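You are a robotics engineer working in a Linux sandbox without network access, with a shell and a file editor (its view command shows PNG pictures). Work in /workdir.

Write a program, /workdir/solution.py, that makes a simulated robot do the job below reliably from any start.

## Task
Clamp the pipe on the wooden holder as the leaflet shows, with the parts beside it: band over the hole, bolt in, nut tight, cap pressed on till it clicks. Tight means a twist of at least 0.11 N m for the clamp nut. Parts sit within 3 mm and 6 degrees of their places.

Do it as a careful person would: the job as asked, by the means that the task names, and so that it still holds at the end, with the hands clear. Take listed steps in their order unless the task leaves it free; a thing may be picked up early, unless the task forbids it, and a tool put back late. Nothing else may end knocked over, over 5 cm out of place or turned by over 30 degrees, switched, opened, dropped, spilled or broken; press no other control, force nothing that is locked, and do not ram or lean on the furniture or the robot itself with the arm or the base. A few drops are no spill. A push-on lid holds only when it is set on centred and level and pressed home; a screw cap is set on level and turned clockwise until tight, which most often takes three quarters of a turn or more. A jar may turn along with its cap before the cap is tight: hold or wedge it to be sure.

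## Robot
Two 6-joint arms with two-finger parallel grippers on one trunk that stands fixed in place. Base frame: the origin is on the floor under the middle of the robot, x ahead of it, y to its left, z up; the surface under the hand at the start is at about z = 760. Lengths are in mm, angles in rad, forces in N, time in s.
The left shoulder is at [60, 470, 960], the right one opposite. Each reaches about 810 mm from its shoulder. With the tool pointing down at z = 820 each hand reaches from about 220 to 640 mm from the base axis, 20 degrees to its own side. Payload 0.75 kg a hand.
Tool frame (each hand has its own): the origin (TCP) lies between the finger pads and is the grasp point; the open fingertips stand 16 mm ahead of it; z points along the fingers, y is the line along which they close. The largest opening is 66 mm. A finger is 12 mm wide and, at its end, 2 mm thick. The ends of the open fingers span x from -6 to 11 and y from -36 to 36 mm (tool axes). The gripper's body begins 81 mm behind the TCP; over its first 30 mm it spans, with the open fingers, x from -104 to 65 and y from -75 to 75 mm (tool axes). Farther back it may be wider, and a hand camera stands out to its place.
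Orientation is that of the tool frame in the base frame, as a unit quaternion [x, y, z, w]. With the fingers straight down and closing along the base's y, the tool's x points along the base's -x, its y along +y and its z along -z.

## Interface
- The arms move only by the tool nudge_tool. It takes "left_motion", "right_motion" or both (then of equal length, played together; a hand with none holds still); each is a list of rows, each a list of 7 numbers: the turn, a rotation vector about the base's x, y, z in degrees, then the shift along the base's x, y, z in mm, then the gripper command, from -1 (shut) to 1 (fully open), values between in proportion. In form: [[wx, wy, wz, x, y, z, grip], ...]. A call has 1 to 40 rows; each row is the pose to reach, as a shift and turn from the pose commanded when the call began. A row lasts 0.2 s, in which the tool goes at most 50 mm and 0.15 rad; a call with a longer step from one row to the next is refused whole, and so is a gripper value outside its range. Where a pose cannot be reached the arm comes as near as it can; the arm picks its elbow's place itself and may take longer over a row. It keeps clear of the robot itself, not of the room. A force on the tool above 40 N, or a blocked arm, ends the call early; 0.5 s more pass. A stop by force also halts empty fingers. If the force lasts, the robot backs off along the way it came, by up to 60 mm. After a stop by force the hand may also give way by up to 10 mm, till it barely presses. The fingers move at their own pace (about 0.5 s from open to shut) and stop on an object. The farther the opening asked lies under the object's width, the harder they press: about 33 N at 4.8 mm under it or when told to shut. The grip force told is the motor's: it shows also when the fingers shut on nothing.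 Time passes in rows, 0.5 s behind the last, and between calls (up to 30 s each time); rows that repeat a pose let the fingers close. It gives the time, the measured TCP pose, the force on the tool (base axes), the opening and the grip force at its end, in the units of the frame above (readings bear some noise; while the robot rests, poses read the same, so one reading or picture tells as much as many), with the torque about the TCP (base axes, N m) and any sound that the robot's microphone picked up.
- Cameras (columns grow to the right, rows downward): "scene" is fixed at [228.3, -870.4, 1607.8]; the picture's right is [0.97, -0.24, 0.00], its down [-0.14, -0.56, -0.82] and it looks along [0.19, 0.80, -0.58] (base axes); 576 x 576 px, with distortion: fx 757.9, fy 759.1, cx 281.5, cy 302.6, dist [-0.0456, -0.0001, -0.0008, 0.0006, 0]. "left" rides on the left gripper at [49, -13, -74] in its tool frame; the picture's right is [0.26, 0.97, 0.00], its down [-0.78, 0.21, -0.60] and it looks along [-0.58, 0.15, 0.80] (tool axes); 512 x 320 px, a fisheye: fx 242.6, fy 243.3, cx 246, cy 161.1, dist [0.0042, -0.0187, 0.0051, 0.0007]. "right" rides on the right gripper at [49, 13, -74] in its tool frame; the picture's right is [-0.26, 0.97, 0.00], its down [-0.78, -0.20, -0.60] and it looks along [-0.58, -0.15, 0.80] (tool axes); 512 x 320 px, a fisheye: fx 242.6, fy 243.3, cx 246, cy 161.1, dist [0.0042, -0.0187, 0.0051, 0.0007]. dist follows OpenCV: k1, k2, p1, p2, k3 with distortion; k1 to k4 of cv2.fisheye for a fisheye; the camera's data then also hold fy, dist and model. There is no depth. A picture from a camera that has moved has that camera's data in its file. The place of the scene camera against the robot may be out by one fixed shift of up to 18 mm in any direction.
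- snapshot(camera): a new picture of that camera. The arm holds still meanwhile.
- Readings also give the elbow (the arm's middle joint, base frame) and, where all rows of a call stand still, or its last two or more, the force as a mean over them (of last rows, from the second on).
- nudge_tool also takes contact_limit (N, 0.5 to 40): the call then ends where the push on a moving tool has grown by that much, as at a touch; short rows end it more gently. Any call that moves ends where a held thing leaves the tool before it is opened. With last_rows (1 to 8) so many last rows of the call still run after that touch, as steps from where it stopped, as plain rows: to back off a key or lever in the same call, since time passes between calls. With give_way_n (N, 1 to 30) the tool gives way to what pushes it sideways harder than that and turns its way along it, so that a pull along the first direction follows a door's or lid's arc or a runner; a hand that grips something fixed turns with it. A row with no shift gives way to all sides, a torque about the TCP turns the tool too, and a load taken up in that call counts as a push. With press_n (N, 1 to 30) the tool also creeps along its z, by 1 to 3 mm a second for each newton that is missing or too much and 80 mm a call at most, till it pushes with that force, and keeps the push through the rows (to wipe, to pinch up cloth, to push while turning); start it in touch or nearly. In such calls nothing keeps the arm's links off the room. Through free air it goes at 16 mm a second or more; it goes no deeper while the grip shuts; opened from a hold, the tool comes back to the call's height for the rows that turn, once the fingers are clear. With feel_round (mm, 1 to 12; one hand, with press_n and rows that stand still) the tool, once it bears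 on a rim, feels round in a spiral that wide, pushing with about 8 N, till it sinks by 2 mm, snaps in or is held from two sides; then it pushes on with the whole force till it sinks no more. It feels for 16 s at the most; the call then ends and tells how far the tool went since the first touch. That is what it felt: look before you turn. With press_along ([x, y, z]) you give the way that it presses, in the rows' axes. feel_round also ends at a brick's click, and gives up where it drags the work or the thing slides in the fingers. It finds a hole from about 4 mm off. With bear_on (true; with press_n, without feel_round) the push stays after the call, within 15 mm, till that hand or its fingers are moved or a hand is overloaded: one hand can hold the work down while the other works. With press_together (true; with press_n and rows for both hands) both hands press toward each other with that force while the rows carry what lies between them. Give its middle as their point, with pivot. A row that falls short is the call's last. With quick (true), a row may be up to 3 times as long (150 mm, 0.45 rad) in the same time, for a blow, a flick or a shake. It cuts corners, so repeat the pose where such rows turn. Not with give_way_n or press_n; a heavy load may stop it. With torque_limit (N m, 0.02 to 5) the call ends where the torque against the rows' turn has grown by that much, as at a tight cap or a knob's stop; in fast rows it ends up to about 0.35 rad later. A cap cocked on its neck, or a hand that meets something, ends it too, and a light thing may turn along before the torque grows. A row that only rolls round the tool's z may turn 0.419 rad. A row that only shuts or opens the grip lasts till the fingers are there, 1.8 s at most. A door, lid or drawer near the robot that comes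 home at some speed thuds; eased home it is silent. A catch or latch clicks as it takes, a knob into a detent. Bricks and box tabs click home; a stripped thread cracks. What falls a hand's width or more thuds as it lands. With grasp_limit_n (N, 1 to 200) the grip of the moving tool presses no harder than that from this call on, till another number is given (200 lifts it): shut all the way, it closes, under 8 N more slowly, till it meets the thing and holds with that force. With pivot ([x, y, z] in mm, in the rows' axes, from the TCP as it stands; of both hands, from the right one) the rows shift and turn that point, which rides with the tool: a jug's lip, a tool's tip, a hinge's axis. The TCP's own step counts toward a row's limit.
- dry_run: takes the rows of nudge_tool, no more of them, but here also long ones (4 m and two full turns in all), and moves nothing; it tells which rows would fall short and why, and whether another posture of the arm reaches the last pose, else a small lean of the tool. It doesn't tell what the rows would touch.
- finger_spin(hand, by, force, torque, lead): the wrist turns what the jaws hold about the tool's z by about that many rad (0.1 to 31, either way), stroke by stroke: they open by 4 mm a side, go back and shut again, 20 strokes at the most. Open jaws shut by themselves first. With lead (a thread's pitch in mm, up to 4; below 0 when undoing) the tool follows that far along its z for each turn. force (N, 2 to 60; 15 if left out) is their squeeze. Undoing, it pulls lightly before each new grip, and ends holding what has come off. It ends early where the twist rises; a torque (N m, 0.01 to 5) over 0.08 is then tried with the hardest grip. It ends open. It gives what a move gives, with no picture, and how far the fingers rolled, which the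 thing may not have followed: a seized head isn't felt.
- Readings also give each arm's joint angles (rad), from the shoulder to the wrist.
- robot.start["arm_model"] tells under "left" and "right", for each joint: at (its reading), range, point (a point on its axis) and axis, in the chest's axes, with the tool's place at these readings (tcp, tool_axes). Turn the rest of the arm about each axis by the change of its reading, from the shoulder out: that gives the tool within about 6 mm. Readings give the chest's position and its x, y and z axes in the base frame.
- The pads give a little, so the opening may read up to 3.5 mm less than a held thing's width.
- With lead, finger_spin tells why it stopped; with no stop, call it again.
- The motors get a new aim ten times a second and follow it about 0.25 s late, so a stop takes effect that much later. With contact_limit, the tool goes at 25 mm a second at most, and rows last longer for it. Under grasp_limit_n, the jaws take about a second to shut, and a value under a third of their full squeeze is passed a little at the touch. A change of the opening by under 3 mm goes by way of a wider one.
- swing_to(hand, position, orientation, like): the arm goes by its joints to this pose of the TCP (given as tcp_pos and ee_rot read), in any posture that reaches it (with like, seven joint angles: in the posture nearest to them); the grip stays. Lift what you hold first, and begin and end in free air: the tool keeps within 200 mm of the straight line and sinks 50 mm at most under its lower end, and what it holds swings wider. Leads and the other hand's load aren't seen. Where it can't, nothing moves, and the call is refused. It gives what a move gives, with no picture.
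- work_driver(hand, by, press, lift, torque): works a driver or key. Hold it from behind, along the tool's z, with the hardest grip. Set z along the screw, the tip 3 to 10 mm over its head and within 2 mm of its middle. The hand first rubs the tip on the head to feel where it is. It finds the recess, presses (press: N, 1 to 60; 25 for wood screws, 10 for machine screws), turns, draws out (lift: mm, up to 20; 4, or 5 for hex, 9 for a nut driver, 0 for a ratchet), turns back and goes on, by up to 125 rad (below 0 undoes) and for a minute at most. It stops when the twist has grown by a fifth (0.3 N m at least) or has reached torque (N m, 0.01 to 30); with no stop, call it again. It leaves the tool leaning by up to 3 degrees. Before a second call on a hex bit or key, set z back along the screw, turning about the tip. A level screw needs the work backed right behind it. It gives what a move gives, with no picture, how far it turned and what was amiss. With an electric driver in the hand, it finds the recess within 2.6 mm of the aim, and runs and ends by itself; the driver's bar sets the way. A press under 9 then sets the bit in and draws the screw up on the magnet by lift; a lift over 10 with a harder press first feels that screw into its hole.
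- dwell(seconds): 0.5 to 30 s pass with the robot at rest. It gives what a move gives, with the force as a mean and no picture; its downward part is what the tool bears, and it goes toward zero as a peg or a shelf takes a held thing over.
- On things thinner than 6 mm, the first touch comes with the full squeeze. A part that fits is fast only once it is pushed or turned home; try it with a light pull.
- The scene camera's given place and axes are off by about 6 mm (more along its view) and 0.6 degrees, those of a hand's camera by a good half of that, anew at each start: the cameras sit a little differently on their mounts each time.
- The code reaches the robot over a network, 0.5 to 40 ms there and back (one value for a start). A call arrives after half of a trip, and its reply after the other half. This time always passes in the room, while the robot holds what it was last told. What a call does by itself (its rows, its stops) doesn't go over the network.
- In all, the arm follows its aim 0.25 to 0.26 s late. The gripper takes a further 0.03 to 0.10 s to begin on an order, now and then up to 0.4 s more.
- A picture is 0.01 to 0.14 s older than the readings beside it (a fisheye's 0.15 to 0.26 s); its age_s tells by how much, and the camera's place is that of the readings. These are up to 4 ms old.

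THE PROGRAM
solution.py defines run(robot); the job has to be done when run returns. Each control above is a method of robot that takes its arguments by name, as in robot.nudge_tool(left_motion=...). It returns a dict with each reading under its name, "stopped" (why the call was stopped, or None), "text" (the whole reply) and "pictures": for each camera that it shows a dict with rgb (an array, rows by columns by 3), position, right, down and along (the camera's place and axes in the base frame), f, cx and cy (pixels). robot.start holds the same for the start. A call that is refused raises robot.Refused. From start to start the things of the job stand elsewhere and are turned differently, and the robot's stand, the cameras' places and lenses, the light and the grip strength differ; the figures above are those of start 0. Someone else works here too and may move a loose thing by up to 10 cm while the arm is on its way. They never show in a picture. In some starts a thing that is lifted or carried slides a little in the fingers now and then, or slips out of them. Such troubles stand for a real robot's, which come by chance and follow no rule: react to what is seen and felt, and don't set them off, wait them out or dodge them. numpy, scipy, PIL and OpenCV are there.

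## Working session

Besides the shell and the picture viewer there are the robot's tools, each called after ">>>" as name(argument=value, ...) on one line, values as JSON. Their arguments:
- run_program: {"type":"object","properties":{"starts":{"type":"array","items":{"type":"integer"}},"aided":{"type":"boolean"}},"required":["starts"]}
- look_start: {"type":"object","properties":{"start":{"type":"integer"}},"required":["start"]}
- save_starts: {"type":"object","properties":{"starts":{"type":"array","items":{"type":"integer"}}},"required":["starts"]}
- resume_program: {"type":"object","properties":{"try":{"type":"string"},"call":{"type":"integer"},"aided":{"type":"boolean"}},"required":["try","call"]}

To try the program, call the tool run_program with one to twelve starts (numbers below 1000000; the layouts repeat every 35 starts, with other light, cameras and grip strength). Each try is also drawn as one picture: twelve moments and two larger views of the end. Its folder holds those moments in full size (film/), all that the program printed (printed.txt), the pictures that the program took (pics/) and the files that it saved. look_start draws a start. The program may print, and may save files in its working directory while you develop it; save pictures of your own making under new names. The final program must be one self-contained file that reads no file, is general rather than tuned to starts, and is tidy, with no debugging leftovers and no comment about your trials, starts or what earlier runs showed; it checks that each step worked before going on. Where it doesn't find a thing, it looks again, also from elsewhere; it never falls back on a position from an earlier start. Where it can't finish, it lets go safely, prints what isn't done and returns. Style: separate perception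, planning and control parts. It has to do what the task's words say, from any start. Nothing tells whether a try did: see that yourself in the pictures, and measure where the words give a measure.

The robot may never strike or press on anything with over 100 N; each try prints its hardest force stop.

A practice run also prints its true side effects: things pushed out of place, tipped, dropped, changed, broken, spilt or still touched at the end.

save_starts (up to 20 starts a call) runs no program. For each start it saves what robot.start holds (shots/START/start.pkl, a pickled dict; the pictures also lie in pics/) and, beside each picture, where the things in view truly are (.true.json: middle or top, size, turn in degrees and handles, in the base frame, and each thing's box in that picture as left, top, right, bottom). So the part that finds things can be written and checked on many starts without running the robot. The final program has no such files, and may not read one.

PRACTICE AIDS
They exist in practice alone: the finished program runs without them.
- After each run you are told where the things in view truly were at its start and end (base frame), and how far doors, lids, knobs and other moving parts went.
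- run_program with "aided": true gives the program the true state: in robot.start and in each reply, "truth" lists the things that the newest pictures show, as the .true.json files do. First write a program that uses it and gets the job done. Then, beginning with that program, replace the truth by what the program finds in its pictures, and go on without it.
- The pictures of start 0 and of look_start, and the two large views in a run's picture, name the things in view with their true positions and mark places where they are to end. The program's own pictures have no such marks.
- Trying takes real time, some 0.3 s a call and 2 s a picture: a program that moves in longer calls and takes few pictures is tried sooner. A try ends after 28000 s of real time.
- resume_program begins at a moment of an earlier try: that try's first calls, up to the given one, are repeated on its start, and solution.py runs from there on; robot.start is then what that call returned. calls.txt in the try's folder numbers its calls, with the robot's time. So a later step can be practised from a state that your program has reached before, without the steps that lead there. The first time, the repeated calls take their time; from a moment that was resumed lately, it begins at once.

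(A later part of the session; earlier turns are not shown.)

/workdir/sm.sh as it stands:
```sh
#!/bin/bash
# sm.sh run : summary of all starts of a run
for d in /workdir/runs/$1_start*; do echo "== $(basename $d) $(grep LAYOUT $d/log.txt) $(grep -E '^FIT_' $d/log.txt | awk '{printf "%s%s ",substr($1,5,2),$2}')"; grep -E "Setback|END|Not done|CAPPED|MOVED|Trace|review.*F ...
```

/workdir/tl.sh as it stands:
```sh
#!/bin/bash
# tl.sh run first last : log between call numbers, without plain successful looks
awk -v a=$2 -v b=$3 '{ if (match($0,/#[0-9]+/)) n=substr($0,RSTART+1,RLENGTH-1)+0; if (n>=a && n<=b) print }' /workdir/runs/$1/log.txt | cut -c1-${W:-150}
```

```bash
cd /workdir && cp tmp/solution_028_good.py solution.py; [ -d tmp/src_032 ] || cp -r src tmp/src_032; ./sm.sh 032 2>&1 | head -80; ls runs | tail -12; wc -l src/*.py
```

```text
== 032_start152 LAYOUT 12 [517.3, 59.7] BA#32 BA#80 BO#148 NU#274 CA#441 
Setback: the band slipped out of the fingers.
  #80 review {'band': np.False_}
  #441 review {'band': np.True_, 'bolt': np.True_, 'nut': np.False_}
END calls 484 wall 838 cpu 37 mem 194 {'nudge_tool': (325, 668), 'snapshot': (159, 130)}
== 032_start156 LAYOUT 16 [517.3, 109.7] BA#56 BO#125 NU#201 CA#342 
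  #342 review {'band': np.True_, 'bolt': np.True_, 'nut': np.False_}
END calls 383 wall 650 cpu 31 mem 217 {'nudge_tool': (250, 516), 'snapshot': (133, 101)}
== 032_start157 LAYOUT 17 [517.3, 59.7] BA#46 BO#119 NU#196 CA#380 
  #380 review {'band': np.True_, 'bolt': np.True_, 'nut': np.False_}
  MOVED cap [462.0, -104.0, 773.0] -> [392.0, -138.0, 773.0] 15.0 0 at #382
END calls 439 wall 770 cpu 39 mem 217 {'nudge_tool': (289, 618), 'snapshot': (150, 110)}
== 032_start158 LAYOUT 18 [467.29999999999995, 109.7] BA#75 BO#118 NU#243 CA#391 
  MOVED bolt [349.0, -6.0, 775.0] -> [408.0, -87.0, 775.0] 111.0 0 at #121
END calls 437 wall 755 cpu 33 mem 236 {'nudge_tool': (289, 609), 'snapshot': (148, 111)}
== 032_start159 LAYOUT 19 [467.29999999999995, 9.700000000000003] BA#31 BO#72 NU#152 NU#261 CA#749 
Setback: the nut did not catch the thread.
END calls 793 wall 1254 cpu 52 mem 195 {'nudge_tool': (577, 1025), 'snapshot': (216, 176)}
== 032_start161 LAYOUT 21 [517.3, 59.7] BA#30 BO#75 NU#153 CA#367 
END calls 407 wall 678 cpu 33 mem 194 {'nudge_tool': (271, 541), 'snapshot': (136, 102)}
== 032_start162 LAYOUT 22 [517.3, 159.7] BA#31 BO#109 NU#219 CA#363 
  #363 review {'band': np.True_, 'bolt': np.True_, 'nut': np.False_}
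END calls 404 wall 700 cpu 29 mem 195 {'nudge_tool': (271, 566), 'snapshot': (133, 103)}
== 032_start163 LAYOUT 23 [517.3, 59.7] BA#31 BA#62 BO#122 NU#232 CA#425 
Setback: the band slipped out of the fingers.
  #62 review {'band': np.False_}
  MOVED socket [436.0, 15.0, 792.0] -> [419.0, 1.0, 770.0] -50.0 90 at #190
END calls 480 wall 777 cpu 35 mem 193 {'nudge_tool': (332, 631), 'snapshot': (148, 110)}
== 032_start164 LAYOUT 24 [517.3, 109.7] BA#51 BO#126 BO#202 BA#231 BO#262 BO#411 BO#463 NU#543 NU#665 CA#857 
Setback: the bolt has swung in the fingers.
Setback: the bolt slipped out of the fingers.
  #231 review {'band': np.True_, 'bolt': np.False_}
Setback: the bolt is not home.
Setback: the bolt is not home.
Setback: the nut did not catch the thread.
END calls 902 wall 1719 cpu 62 mem 225 {'nudge_tool': (618, 1430), 'snapshot': (284, 228)}
== 032_start165 LAYOUT 25 [567.3, 159.7] BA#32 BO#109 NU#191 CA#351 
  #351 review {'band': np.True_, 'bolt': np.False_, 'nut': np.False_}
END calls 423 wall 724 cpu 33 mem 194 {'nudge_tool': (288, 587), 'snapshot': (135, 103)}
031_start154
031_start155
032_start152
032_start156
032_start157
032_start158
032_start159
032_start161
032_start162
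032_start163
032_start164
032_start165
    99 src/a_geometry.py
   399 src/b_fit.py
   173 src/c_models.py
    66 src/d_kinematics.py
   114 src/e_belief.py
   254 src/f_eyes.py
   167 src/g_search.py
   182 src/h_plan.py
   224 src/i_grasp.py
   254 src/k_control.py
   133 src/m_handling.py
   198 src/m_scout.py
   151 src/m_spanner.py
   495 src/n_job.py
  2909 total
```

```bash
cd /workdir && cat src/n_job.py
```

```text
# ======================================================================================
# The job
# ======================================================================================

AWAY = {'band': -Y, 'bolt': -X, 'nut': Z, 'cap': -Y}   # how each part comes off the holder again
WATCH = {   # what the other hand looks at: the point, the dip, and the bearings of left and right
    'band': ((0, PIPE_END + 10, PIPE_Z), 30, (-45, 30)),
    'bolt': ((-45, -20, 45), 20, (-40, 60)),
    'nut': ((BOLT_X, 0, 62), 20, (-40, 60)),
    'cap': ((0, PIPE_END, PIPE_Z), 30, (-45, 30)),
}
HOOK_DEPTHS = {'band': 2.5, 'cap': 0.0}   # how far over the pipe's end a mouth is when its lip is lowered
HOOK_Y = -38.5   # the band's slot is beside the block here, and its far prong still rests on it


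class Fitting:
    """A part in one hand on its way to its place, while the other hand's camera watches.

    Places are poses of the part in the holder's frame.
    """

    def __init__(self, hands, side, name, turn_of_part):
        self.hands, self.belief, self.eyes = hands, hands.belief, hands.eyes
        self.side, self.arm, self.name, self.turn = side, hands.arms[side], name, turn_of_part
        self.watched, self.in_plain_view = False, True
        self.grip = self.belief.at(name, side)

    @property
    def at(self):
        return self.belief.at(self.name, 'holder') @ inverse(self.turn)

    @property
    def nose(self):
        """The point of the part that goes in first, in the tool frame."""
        return (self.belief.at(self.name, self.side) @ MOUTHS.get(self.name, np.eye(4)))[:3, 3]

    def tool(self, place):
        tool = self.hands.held_at(self.side, self.belief.at('holder') @ place @ self.turn)
        reached = self.belief.tool_at(self.side, self.belief.joints_for(self.side, tool))
        if np.linalg.norm((reached - tool)[:3, 3]) > 6:
            raise Trouble(f'held like this, the {self.name} does not reach its place')
        return tool

    def approach(self, place):
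        self.hands.make_way(self.side, [self.tool(p) for p in (place, *WORK[self.name])])
        self.hands.go(self.side, self.tool(place))
        self.look()

    def watch(self):
        point, dip, bearings = WATCH[self.name]
        side = other_side(self.side)
        self.watched = self.hands.view(side, apply(self.belief.at('holder'), point), 175,
                                       bearing=bearings[SIDES.index(side)], dip=dip, stiffness=2)

    def move(self, places, pace, **how):
        tools = [self.tool(place) for place in np.reshape(places, (-1, 4, 4))]
        if not self.arm.line(tools, pace, **{'rest': 1, **how}):
            raise Trouble(f'the {self.name} ran into something')

    def step(self, place, within=1.0, pace=1.5):
        if not self.arm.step(self.tool(place), within, self.nose, pace, rest=1):
            raise Trouble(f'the {self.name} ran into something')

    def settle(self, place, within):
        self.arm.settle(self.tool(place), within, self.nose)

    def look(self, touched=False):
        """Takes pictures, and follows the holder, the band on it and the held part in them."""
        eyes, held = self.eyes, self.arm.holding
        pictures = [eyes.picture(side) for side in [self.side] + [other_side(self.side)] * self.watched]
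        for picture in pictures:
            eyes.see(picture, 'holder')
        if 'band' in self.belief.mounted and held != 'band' and self.name != 'cap':
            eyes.find_band_on_pipe(pictures)
        if touched:
            eyes.allow_swing(held)
        if held:
            eyes.see_held(pictures, held, self.in_plain_view)
        return pictures

    def check_grip(self):
        """A part that has swung in the fingers will do only where the hand has room to lean."""
        if angle_between(self.grip, self.belief.at(self.name, self.side)) < 16 * DEG:
            return
        tools = [self.tool(place) for place in WORK[self.name]]
        if self.name == 'bolt' or self.hands.planner.room(self.side, tools).min() < 3:
            raise Trouble(f'the {self.name} has swung in the fingers')

    def back_out(self):
        away = AWAY[self.name]
        way = away @ (WORK[self.name][0][:3, 3] - self.at[:3, 3])
        if way > -5:
            self.arm.relax()
            self.move(pose((way + 5) * away) @ self.at, 4)

    def leave(self, opening, way=45.0):
        """Lets go of the part, which now is on the holder, and looks at it from a little way off."""
        self.hands.let_go(self.side, opening)
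        self.belief.mounted.add(self.name)
        self.hands.back_off(self.side, way)
        return self.look()


class Job:
    """The four steps of the leaflet, each of which checks its work and can be tried again."""

    def __init__(self, robot):
        self.hands = Hands(robot)
        self.belief, self.eyes, self.scout = self.hands.belief, self.hands.eyes, Scout(self.hands)
        self.steps = {'band': self.fit_band, 'bolt': self.fit_bolt, 'nut': self.fit_nut, 'cap': self.fit_cap}
        self.done, self.work, self.clicked = set(), None, False
        self.nut_allowances = iter((2.1, 2.5))   # a first result near the limit is bettered

    def place_of(self, name):
        return self.belief.at(name, 'holder')

    @property
    def band_y(self):
        return self.place_of('band')[1, 3]

    @property
    def band_roll(self):
        return roll_of(self.place_of('band'))

    def fetch(self, name):
        """Gets a part into a hand that can bring it to its place."""
        hands, chooser, misses = self.hands, self.hands.chooser, 0
        for _ in range(9):
            mounted = name in self.belief.mounted
            if not mounted:
                self.scout.locate(name)
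            plan = chooser.plan(name, direct=mounted)
            if plan is None:
                if not mounted:
                    self.scout.shun(name)
                raise Lost(f'no arm can bring the {name} to its place')
            side, grasp, alike, stop = plan
            self.belief.reframe(name, alike)
            if not hands.pick(side, name, grasp, FAINT if misses else CLEAR):
                misses += 1
                if misses % 3 == 0:
                    self.scout.shun(name)
                continue
            if not mounted:
                hands.lift(side)
            if stop is not None:
                hands.put_down(side, stop)
                continue
            turn_of_part = chooser.turn_as_mounted(name) if mounted else chooser.turn_at_work(side, name, grasp)
            if turn_of_part is not None:
                self.work = Fitting(hands, side, name, turn_of_part)
                return self.work
            hands.lay_aside(side)
        raise Trouble(f'the {name} did not get into the right hand')

    def slip_on(self, work):
        """Hooks a part's upper lip over the pipe's end, levels the part and pushes it on."""
        work.approach(on_pipe(work.name, -18, 5, NOSES[work.name]))
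        work.watch()
        work.look()
        for deeper, beside in ((0, 0.8), (-2, 2), (1.5, 0.8), (-1, -0.5)):
            if self.try_mouth(work, NOSES[work.name], HOOK_DEPTHS[work.name] + deeper, beside):
                return
        raise Trouble(f'the {work.name} did not go onto the pipe')

    def try_mouth(self, work, nose, depth, beside):
        """A soft arm glances off the pipe's end to one side, so the mouth is aimed a little to the other."""
        def place(*how, share=1.0):
            return pose(share * beside * (X if work.side == 'left' else -X)) @ on_pipe(work.name, *how)

        work.move(place(-10, 5, nose), 4)
        work.look()
        work.check_grip()
        work.settle(place(-8, 5, nose), (1, 2.5, 1.5))
        work.move([place(depth, 5, nose), place(depth + 2, -3, nose), place(9, -2, 4),
                   place(16, -0.5, share=0)], 2, touching=True)
        work.look(touched=True)
        if is_on_pipe(work.name, work.at, 9):
            return True
        work.move(place(-13, 5, nose), 4, touching=True)
        work.look(touched=True)
        return False

    # ---- the band ----

    def fit_band(self):
        work = self.fetch('band')
        if 'band' in self.belief.mounted:
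            work.watch()
        else:
            self.slip_on(work)
            self.belief.mounted.add('band')
        for nose in (0, 4, -4, 8):   # a band that is only just on the pipe jams unless it is in line
            if depth_on_pipe('band', work.at) < 22:
                work.move(on_pipe('band', 27, 0, nose), 2, touching=True)
        along = self.belief.at('holder')[:3, 1]
        for y in (max(self.band_y, -55), -1):
            if self.band_y < -8:
                work.move(pose((0, y, PIPE_Z - 0.5)) @ spin(Y, DEG), 5, touching=True, force=5 * along)
            work.look()
        for _ in range(4):
            if abs(self.band_y) < 1.3:
                break
            work.arm.shove(pose(-self.band_y * along) @ work.arm.tool, (np.inf, 0.9, np.inf))
            work.look()
        work.leave(45)
        if abs(self.band_y) > 2.7 or self.band_roll < DROOP - 6:
            raise Trouble('the band is not over the hole')

    # ---- the bolt ----
    # The loose band's lower lug lies on the block, so that the bolt's head cannot get under it
    # there. The band is therefore pushed to the block's edge, hooked from below, and brought back.

    def fit_bolt(self):
        work = self.fetch('bolt')
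        if 'bolt' in self.belief.mounted:
            work.in_plain_view = False
            work.watch()
            work.move(pose(2 * Z) @ work.at, 1.5)
            self.square_neck(work)
        else:
            work.approach(pose((-43, self.band_y + 28, 82)))
            work.watch()
            self.shove_band(work)
            self.hook_band(work)
        self.carry_band(work)
        self.seat_bolt(work)

    def watch_band(self, work):
        work.look()
        if work.in_plain_view:
            work.check_grip()
        if self.band_roll < DROOP - 10:
            raise Trouble('the band has fallen off the block')

    def shove_band(self, work):
        work.move([pose((-41, self.band_y + 28, z)) for z in (70, 45)], 6)
        work.look()
        work.settle(pose((-41, self.band_y + 28, 43)), (2, 4, 1.5))
        if self.band_y > -25:
            work.move(pose((-41, -13, 43)), 4, rest=2)
            self.watch_band(work)
        for _ in range(6):
            if self.band_y < HOOK_Y + 1.7:
                return
            y = min(work.at[1, 3], self.band_y + 20.4) + HOOK_Y + 0.3 - self.band_y
            work.arm.shove(work.tool(pose((-41, y, 43))), (4, 1.2, 3), work.nose)
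            self.watch_band(work)
        raise Trouble('the band did not slide')

    def hook_band(self, work):
        """Brings the bolt's head up under the lower lug, and its neck into the slot."""
        def place(x, z=None):
            grip = apply(self.belief.at(work.side, 'bolt'), BOLT_PAD)[2]
            return pose((x, np.clip(self.band_y, HOOK_Y - 3, HOOK_Y), z or 42.4 - grip / 2))

        y = self.band_y
        work.move([pose(p) for p in ((-43, y + 27, 43), (-66, y + 27, 44))], 6)
        for _ in range(3):
            work.move([pose((-66, HOOK_Y - 2, 44)), pose(-2 * Y) @ place(-65), pose(-Y) @ place(-61)], 5)
            self.watch_band(work)
            work.settle(place(-60), (2, 1, 1))
            work.step(place(-50))
            self.watch_band(work)
            work.step(pose((-49, self.band_y, 40.5)), (1, 1, 2))
            self.watch_band(work)
            if self.band_roll > DROOP + 3:
                work.in_plain_view = False
                inside = pose((-41.5, self.band_y, 40.5))
                work.step(inside)
                self.square_neck(work, pose(Y) @ inside)
                if work.at[0, 3] > -45:
                    return
            work.move([pose((x, HOOK_Y + 1.5, 42)) for x in (work.at[0, 3], -66)], 3)
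            work.in_plain_view = True
            self.watch_band(work)
        raise Trouble('the bolt did not get under the lug')

    def square_neck(self, work, toward=None):
        """Turns the bolt to and fro, so that the slot's sides set its neck square in the fingers."""
        place = work.at if toward is None else toward
        work.move([place @ spin(Z, angle * DEG) for angle in (9, -9, 0)], 5, touching=toward is not None)
        self.watch_band(work)

    def carry_band(self, work):
        for _ in range(5):
            x, y = min(work.at[0, 3], BOLT_X - 3), work.at[1, 3] - self.band_y
            if abs(self.band_y) > 10:
                work.move([pose((x, work.at[1, 3], 41.5)), pose((x, y - 1, 41.5))], 3)
            else:
                work.settle(pose((x, y, BOLT_Z + 1.3)), (2, 1, 0.9))
            self.watch_band(work)
            if abs(self.band_y) < 1.3 and abs(work.at[2, 3] - BOLT_Z - 1.3) < 1.2:
                return
        if abs(self.band_y) > 2.7:
            raise Trouble('the band did not come along with the bolt')

    def seat_bolt(self, work):
        y = work.at[1, 3] - self.band_y
        work.step(pose((BOLT_X - 6.5, y, BOLT_Z + 1.5)))
        self.square_neck(work)
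        work.step(pose((BOLT_X - 2.5, y, BOLT_Z + 1.3)))
        work.step(pose((BOLT_X + 1, y, BOLT_Z + 1)))
        work.step(pose((min(BOLT_X + 0.5, work.at[0, 3] + 1), y, BOLT_Z - 0.5)), (1, 1, 1.5), 1)
        work.leave(24)
        if not self.scout.review(('band', 'bolt')).get('bolt'):
            raise Trouble('the bolt is not in the slot')
        if self.place_of('bolt')[0, 3] < BOLT_X - 5.5 or abs(self.band_y) > 6:
            raise Trouble('the bolt is not home')

    # ---- the nut ----

    def fit_nut(self):
        spanner = self.reach_for_nut() if 'nut' in self.belief.mounted else None
        spanner = spanner or self.start_nut(self.fetch('nut'))
        spanner.tighten()
        spanner.true_up()
        self.hands.back_off(spanner.arm.side)
        self.scout.review(('band', 'bolt', 'nut'))
        allowed = next(self.nut_allowances, 2.9)
        if abs(self.band_y) > allowed or self.place_of('nut')[0, 3] < BOLT_X - allowed:
            raise Trouble('the tight nut is not in its place')

    def reach_for_nut(self):
        """Goes back to a nut that is on the bolt, and loosens it a little; None if it is not there."""
        height = max(NUT_SEAT, self.place_of('nut')[2, 3] - 1.5)
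        spanner = min((Spanner(Fitting(self.hands, side, 'nut', np.eye(4)), height) for side in SIDES),
                      key=lambda spanner: spanner.lean)
        self.work = work = spanner.work
        spanner.book()
        work.arm.set_gap(NUT_GAP, 1)
        self.hands.go(work.side, spanner.stance(30, spanner.bearing))
        work.watch()
        self.eyes.find_nut_on_bolt(work.look()[:1])
        flats = spanner.bearing + wrap(yaw_of(self.belief.at('nut')) - spanner.bearing, FLAT)
        work.arm.line(spanner.stance(16, flats), 4)
        work.arm.settle(spanner.stance(15, flats), (1.2, 1.2, 3), NUT_PAD)
        work.arm.step(spanner.stance(1, flats), (1, 1, 2), NUT_PAD, 3)
        if not spanner.feel_for_nut():
            self.belief.drop('nut')
            self.hands.back_off(work.side)
            return None
        spanner.turn(-FLAT / 2)
        spanner.release()
        return spanner

    def start_nut(self, work):
        """Sets the nut on the bolt and turns it; if it has caught, it lifts the band's lugs."""
        def place(height, beside=0.0):
            x, y, _ = self.place_of('bolt')[:3, 3]
            return pose((x + beside, y, BOLT_Z + BOLT_H + height))

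        spanner = Spanner(work)
        work.approach(place(25))
        work.in_plain_view = False
        spanner.book()
        work.watch()
        for beside in (0, 0, -2.5, 2, -5):
            work.move(place(11, beside), 4)
            work.look()
            work.settle(place(6, beside), (1.5, 1.5, 1.5))
            work.look()
            work.settle(place(5, beside), (0.8, 0.8, 2.5))
            work.step(place(-4, beside), (0.7, 0.7, 3))
            spanner.height = THREAD_START
            spanner.note_pivot()
            spanner.turn(FLAT)
            work.turn = pose(rot=self.place_of('nut')[:3, :3])
            work.step(pose(7 * Z) @ work.at, (1, 1, 2))
            work.look()
            if self.band_roll > 5:
                break
            work.turn = spin(Z, yaw_of(work.turn))
            work.move([place(14), place(14) @ spin(Z, FLAT)], 6)
            work.turn = spin(Z, yaw_of(self.place_of('nut')))
        else:
            raise Trouble('the nut did not catch the thread')
        work.step(pose((BOLT_X, work.at[1, 3] - self.band_y, THREAD_START - 0.5)))
        work.arm.unhand()
        self.belief.mounted.add('nut')
        spanner.release()
        return spanner

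    # ---- the cap ----

    def fit_cap(self):
        work = self.fetch('cap')
        work.arm.heard = ''
        if 'cap' in self.belief.mounted:
            work.watch()
        else:
            self.slip_on(work)
        work.move(on_pipe('cap', CAP_DEPTH + 2, -0.3), 2, touching=True, rest=2)
        self.press_cap(work)
        if not self.eyes.find_cap_on_pipe(work.leave(50, 60)) or not self.cap_is_home():
            raise Trouble('the cap is not home')

    def press_cap(self, work):
        work.look()
        if not is_on_pipe('cap', work.at, 8):
            raise Trouble('the cap is not on the pipe')
        along = self.belief.at('holder')[:3, 1]
        for force in (11, 18, 24, 31, 38, None):
            self.clicked = any(sound in work.arm.heard for sound in ('snap', 'click'))
            if self.clicked:
                return
            if force:
                work.arm.push(force * along, self.belief.at('cap')[:3, 3])
        raise Trouble('the cap did not click')

    def cap_is_home(self):
        return self.clicked and depth_on_pipe('cap', self.place_of('cap')) > CAP_DEPTH - 3

    # ---- the whole ----

    def free_hands(self):
        """Sets down or lets go of what the hands hold, and brings them out of the way."""
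        hands, work = self.hands, self.work
        for side, arm in hands.arms.items():
            if arm.holding and arm.holding not in self.belief.mounted:
                if work and work.name == arm.holding:
                    work.back_out()
                hands.lay_aside(side)
            elif arm.holding:
                hands.let_go(side, arm.gap + 14)
            elif arm.gap < NUT_GAP - 2:
                arm.set_gap(NUT_GAP)
            if hands.planner.room(side, arm.tool)[0] < 12:
                hands.back_off(side)
        hands.planner.booked = {side: [] for side in SIDES}
        for side in SIDES:
            hands.park(side)

    def take_stock(self, name):
        """After a step went wrong: sees what is on the holder, and which steps still stand."""
        belief, doubtful = self.belief, {}
        if name in belief.slots and (name not in belief.known or name in belief.mounted - {'nut'}):
            doubtful[name] = self.place_of(name)
        if self.work and name == 'nut' and name not in belief.mounted:
            doubtful['bolt'] = self.place_of('bolt')
        self.work = None
        seen = self.scout.review(belief.mounted.union(doubtful))
        if 'nut' in doubtful:   # it shows poorly on the bolt, so the fingers will feel for it there
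            seen['nut'] = seen.get('bolt') and np.linalg.norm((doubtful['nut'] - WORK['nut'][0])[:3, 3]) < 25
        for part, there in seen.items():
            if there:
                belief.mounted.add(part)
            elif part in doubtful:
                belief.put(part, 'holder', doubtful[part], spread(30, 30))
                belief.drop(part)
        self.done &= belief.mounted
        if 'band' in self.done and (self.band_roll < DROOP - 10
                                    or self.band_y < -10 and 'bolt' not in belief.known):
            self.done.discard('band')
        if 'cap' in belief.mounted and self.cap_is_home():
            self.done.add('cap')

    def missing(self):
        return [name for name in self.steps if name not in self.done]

    def run(self):
        failed, patience = None, 16
        while patience > 0:
            name = failed
            try:
                if failed:
                    self.free_hands()
                if self.hands.chooser.bare is None:
                    self.scout.look_round()
                elif failed:
                    self.take_stock(failed)
                for name in self.missing():
                    self.steps[name]()
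                    self.done.add(name)
                    self.work = None
                break
            except Trouble as trouble:
                print(f'Setback: {trouble}.')
                failed = name or 'band'
                patience -= 5 if isinstance(trouble, Lost) else 1
        self.finish()

    def finish(self):
        for _ in range(3):
            try:
                self.free_hands()
                break
            except Trouble as trouble:
                print(f'Setback: {trouble}.')
        print('Not done: ' + ', '.join(self.missing()) + '.' if self.missing() else 'The pipe is clamped.')


def run(robot):
    Job(robot).run()
```

```bash
cd /workdir && W=170 ./tl.sh 032_start163 150 200
```

```text
  #152 r bolt ok 0.53 n69 d0.7/1 (-149.4 -88.0 0.3) t0 y-52 E(0.8 -0.3 0.3) T t0 y-142
  #154 r bolt ok 0.50 n69 d0.5/1 (-149.4 -88.0 0.3) t0 y-53 E(0.9 -0.3 0.3) T t0 y-142
  #156 r bolt ok 0.50 n68 d0.6/0 (-149.4 -88.1 0.3) t0 y-53 E(0.9 -0.4 0.3) T t0 y-142
  #156 inspect 1.42
  #156 plan bolt ('left', 2, False)
PICK left bolt #156 t239
  #160 l bolt ok 0.46 n68 d0.6/0 (-149.4 -88.1 0.3) t0 y-53 E(0.9 -0.3 0.3) T t0 y-142
  #162 l bolt ok 0.45 n68 d0.7/0 (-149.4 -88.0 0.3) t0 y-53 E(0.8 -0.2 0.3) T t0 y-142
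  #165 l bolt ok 0.49 n68 d0.6/0 (-149.4 -87.9 0.3) t0 y-53 E(0.8 -0.2 0.3) T t0 y-142
  #166 settle l True n1 q2 1.17 (-0.8 0.5 0.4)(0.4 0.0 -0.2) F(1 -1 -1)
  #167 step l (0.1 2.1 -0.3)(0.7 -0.2 -0.2) F(-4 8 2) tip(-148.0 -87.6 25.9)
  #172 settle l True n5 q2 1.17 (-0.3 2.1 -0.3)(0.7 -0.1 -0.3) F(2 -4 -0)
  #173 set_gap l 7.3 f 32.8
  #175 l bolt ok 0.42 n36 d1.3/1 (-149.7 -86.4 34.3) t0 y-53 E(0.7 -0.6 -0.7) T t1 y-142 slip(-1 1 -1 -1 0 0)
  #177 l band ok 0.44 n201 d0.1/2 (0.0 0.2 49.3) r-6.5 y0 E(1.4 -0.1 -0.5) T t5 y0
  #177 l bolt ok 0.35 n37 d0.6/1 (-43.9 28.0 82.1) t0 y-0 E(0.3 -0.2 1.1) T t2 y-89 slip(-1 1 -0 0 -1 0)
SHOVE_BAND  #178 t273
  #179 line l (-0.7 -0.0 0.4)(0.1 0.3 -0.3) F(-0 -1 3) tip(-41.5 28.2 70.2)
  #181 r holder ok 0.40 n256 d2.5/0 
  #180 l band ok 0.40 n167 d0.5/1 (0.1 0.6 49.4) r-6.0 y0 E(1.5 0.2 -0.3) T t5 y0
  #181 r band ok 0.32 n233 d0.5/1 (0.1 0.6 49.5) r-5.4 y0 E(1.5 0.3 -0.0) T t5 y0
  #180 l bolt ok 0.45 n35 d0.2/0 (-41.9 28.2 45.1) t0 y-0 E(0.4 -0.2 1.1) T t2 y-90 slip(-1 1 -0 1 -1 0)
  #181 r bolt ok 0.42 n41 d0.4/0 (-41.8 28.2 44.8) t0 y-0 E(0.6 -0.1 0.8) T t2 y-90 slip(-1 1 -0 1 -1 0)
  #182 settle l True n1 q2 1.16 (-1.3 0.3 0.5)(0.2 0.3 -0.0) F(4 -5 -0)
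  #183 line l (0.0 1.2 0.5)(0.2 0.1 -0.1) F(-9 12 0) tip(-40.9 -11.8 68.4)
  #184 l band ok 0.32 n134 d0.2/1 (0.0 -31.4 49.3) r-6.4 y0 E(1.4 -0.8 -0.5) T t5 y0
  #185 r band ok 0.31 n234 d0.3/0 (0.1 -31.4 49.4) r-6.1 y0 E(1.4 -0.7 -0.3) T t5 y0
  #184 l bolt ok 0.33 n29 d0.3/0 (-40.8 -12.1 43.6) t0 y-0 E(0.5 0.6 0.6) T t2 y-90 slip(-1 1 -0 0 -1 0)
  #185 r bolt ok 0.37 n45 d0.4/0 (-40.6 -12.1 43.3) t0 y-0 E(0.8 0.6 0.3) T t2 y-90 slip(-0 1 -1 0 -1 0)
  #186 step l (0.2 -0.1 2.5)(-1.6 0.4 -0.8) F(-0 1 -0) tip(-41.1 -18.9 70.7)
  #187 l band ok 0.35 n130 d0.4/2 (-0.0 -39.0 49.3) r-4.7 y0 E(1.3 -0.3 -0.0) T t4 y0
  #188 r band ok 0.31 n234 d0.3/0 (-0.0 -38.9 49.4) r-4.6 y0 E(1.3 -0.2 0.1) T t4 y0
  #187 l bolt ok 0.37 n29 d0.2/0 (-40.9 -19.7 45.6) t2 y-1 E(1.5 0.5 0.6) T t3 y-90 slip(-0 1 -1 1 -1 0)
  #188 r bolt ok 0.38 n42 d0.1/0 (-40.9 -19.7 45.7) t1 y-1 E(1.6 0.4 0.7) T t3 y-90 slip(-0 1 -1 1 -1 0)
HOOK_BAND  #188 t287
  #189 line l (-0.6 -0.2 0.6)(0.1 0.3 -0.3) F(8 -10 -3) tip(-67.0 -12.2 69.7)
  MOVED socket [436.0, 15.0, 792.0] -> [419.0, 1.0, 770.0] -50.0 90 at #190
  #190 line l (-1.2 0.2 -1.0)(0.0 0.2 -0.2) F(-10 11 0) tip(-62.6 -39.8 54.3)
  #191 l band ok 0.38 n42 d0.3/1 (0.0 -39.2 49.3) r-3.7 y0 E(1.3 -0.5 0.3) T t5 y0
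  #192 r band ok 0.36 n233 d0.3/0 (0.0 -39.1 49.5) r-3.8 y0 E(1.4 -0.4 0.4) T t5 y0
  #191 l bolt NO 0.59 n6 d0.0/0 (-62.9 -40.0 28.9) t0 y-0 E(1.5 -0.4 0.9) T t2 y-90 slip(-0 2 -1 1 -1 0)
  #192 r bolt ok 0.45 n41 d0.7/0 (-62.9 -40.2 28.2) t1 y-0 E(1.5 -0.6 0.2) T t2 y-90 slip(-0 1 -1 1 -1 0)
  #194 settle l True n2 q2 0.86 (-0.4 -0.8 -1.0)(0.2 -0.3 -0.3) F(6 -9 0)
  #195 step l (-2.5 -1.2 0.6)(0.0 -2.4 -0.3) F(4 -5 -2) tip(-53.0 -40.4 56.0)
  #196 l band ok 0.41 n22 d0.4/1 (0.0 -38.6 49.4) r-4.2 y0 E(1.4 0.1 0.2) T t5 y0
  #197 r band ok 0.35 n205 d0.2/0 (0.1 -38.6 49.4) r-4.5 y0 E(1.4 0.1 0.2) T t5 y0
  #196 l bolt NO 0.46 n18 d0.0/0 (-51.4 -40.7 30.5) t2 y-0 E(1.3 0.0 0.4) T t2 y-90 slip(-0 2 -1 1 -1 0)
  #197 r bolt ok 0.40 n48 d0.3/1 (-51.6 -40.7 30.2) t3 y-0 E(1.1 -0.2 0.2) T t2 y-90 slip(-1 2 -1 1 -1 0)
  #198 step l (-3.4 0.3 -2.5)(0.6 -2.7 -0.2) F(4 -5 -4) tip(-52.6 -38.3 63.8)
  #199 l band ok 0.31 n30 d0.5/0 (0.0 -39.1 49.3) r2.6 y-0 E(1.3 -0.4 0.0) T t1 y0
  #200 r band ok 0.34 n207 d0.2/1 (0.1 -39.2 49.4) r1.9 y-0 E(1.4 -0.5 -0.1) T t1 y0
  #199 l bolt ok 0.47 n29 d0.5/1 (-51.1 -38.6 38.2) t2 y-0 E(0.7 -0.9 0.2) T t2 y-90 slip(-1 1 -1 0 -0 -0)
  #200 r bolt ok 0.36 n48 d0.3/0 (-51.0 -38.6 38.0) t2 y-0 E(0.8 -0.9 -0.1) T t2 y-90 slip(-1 1 -1 0 0 -0)
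```

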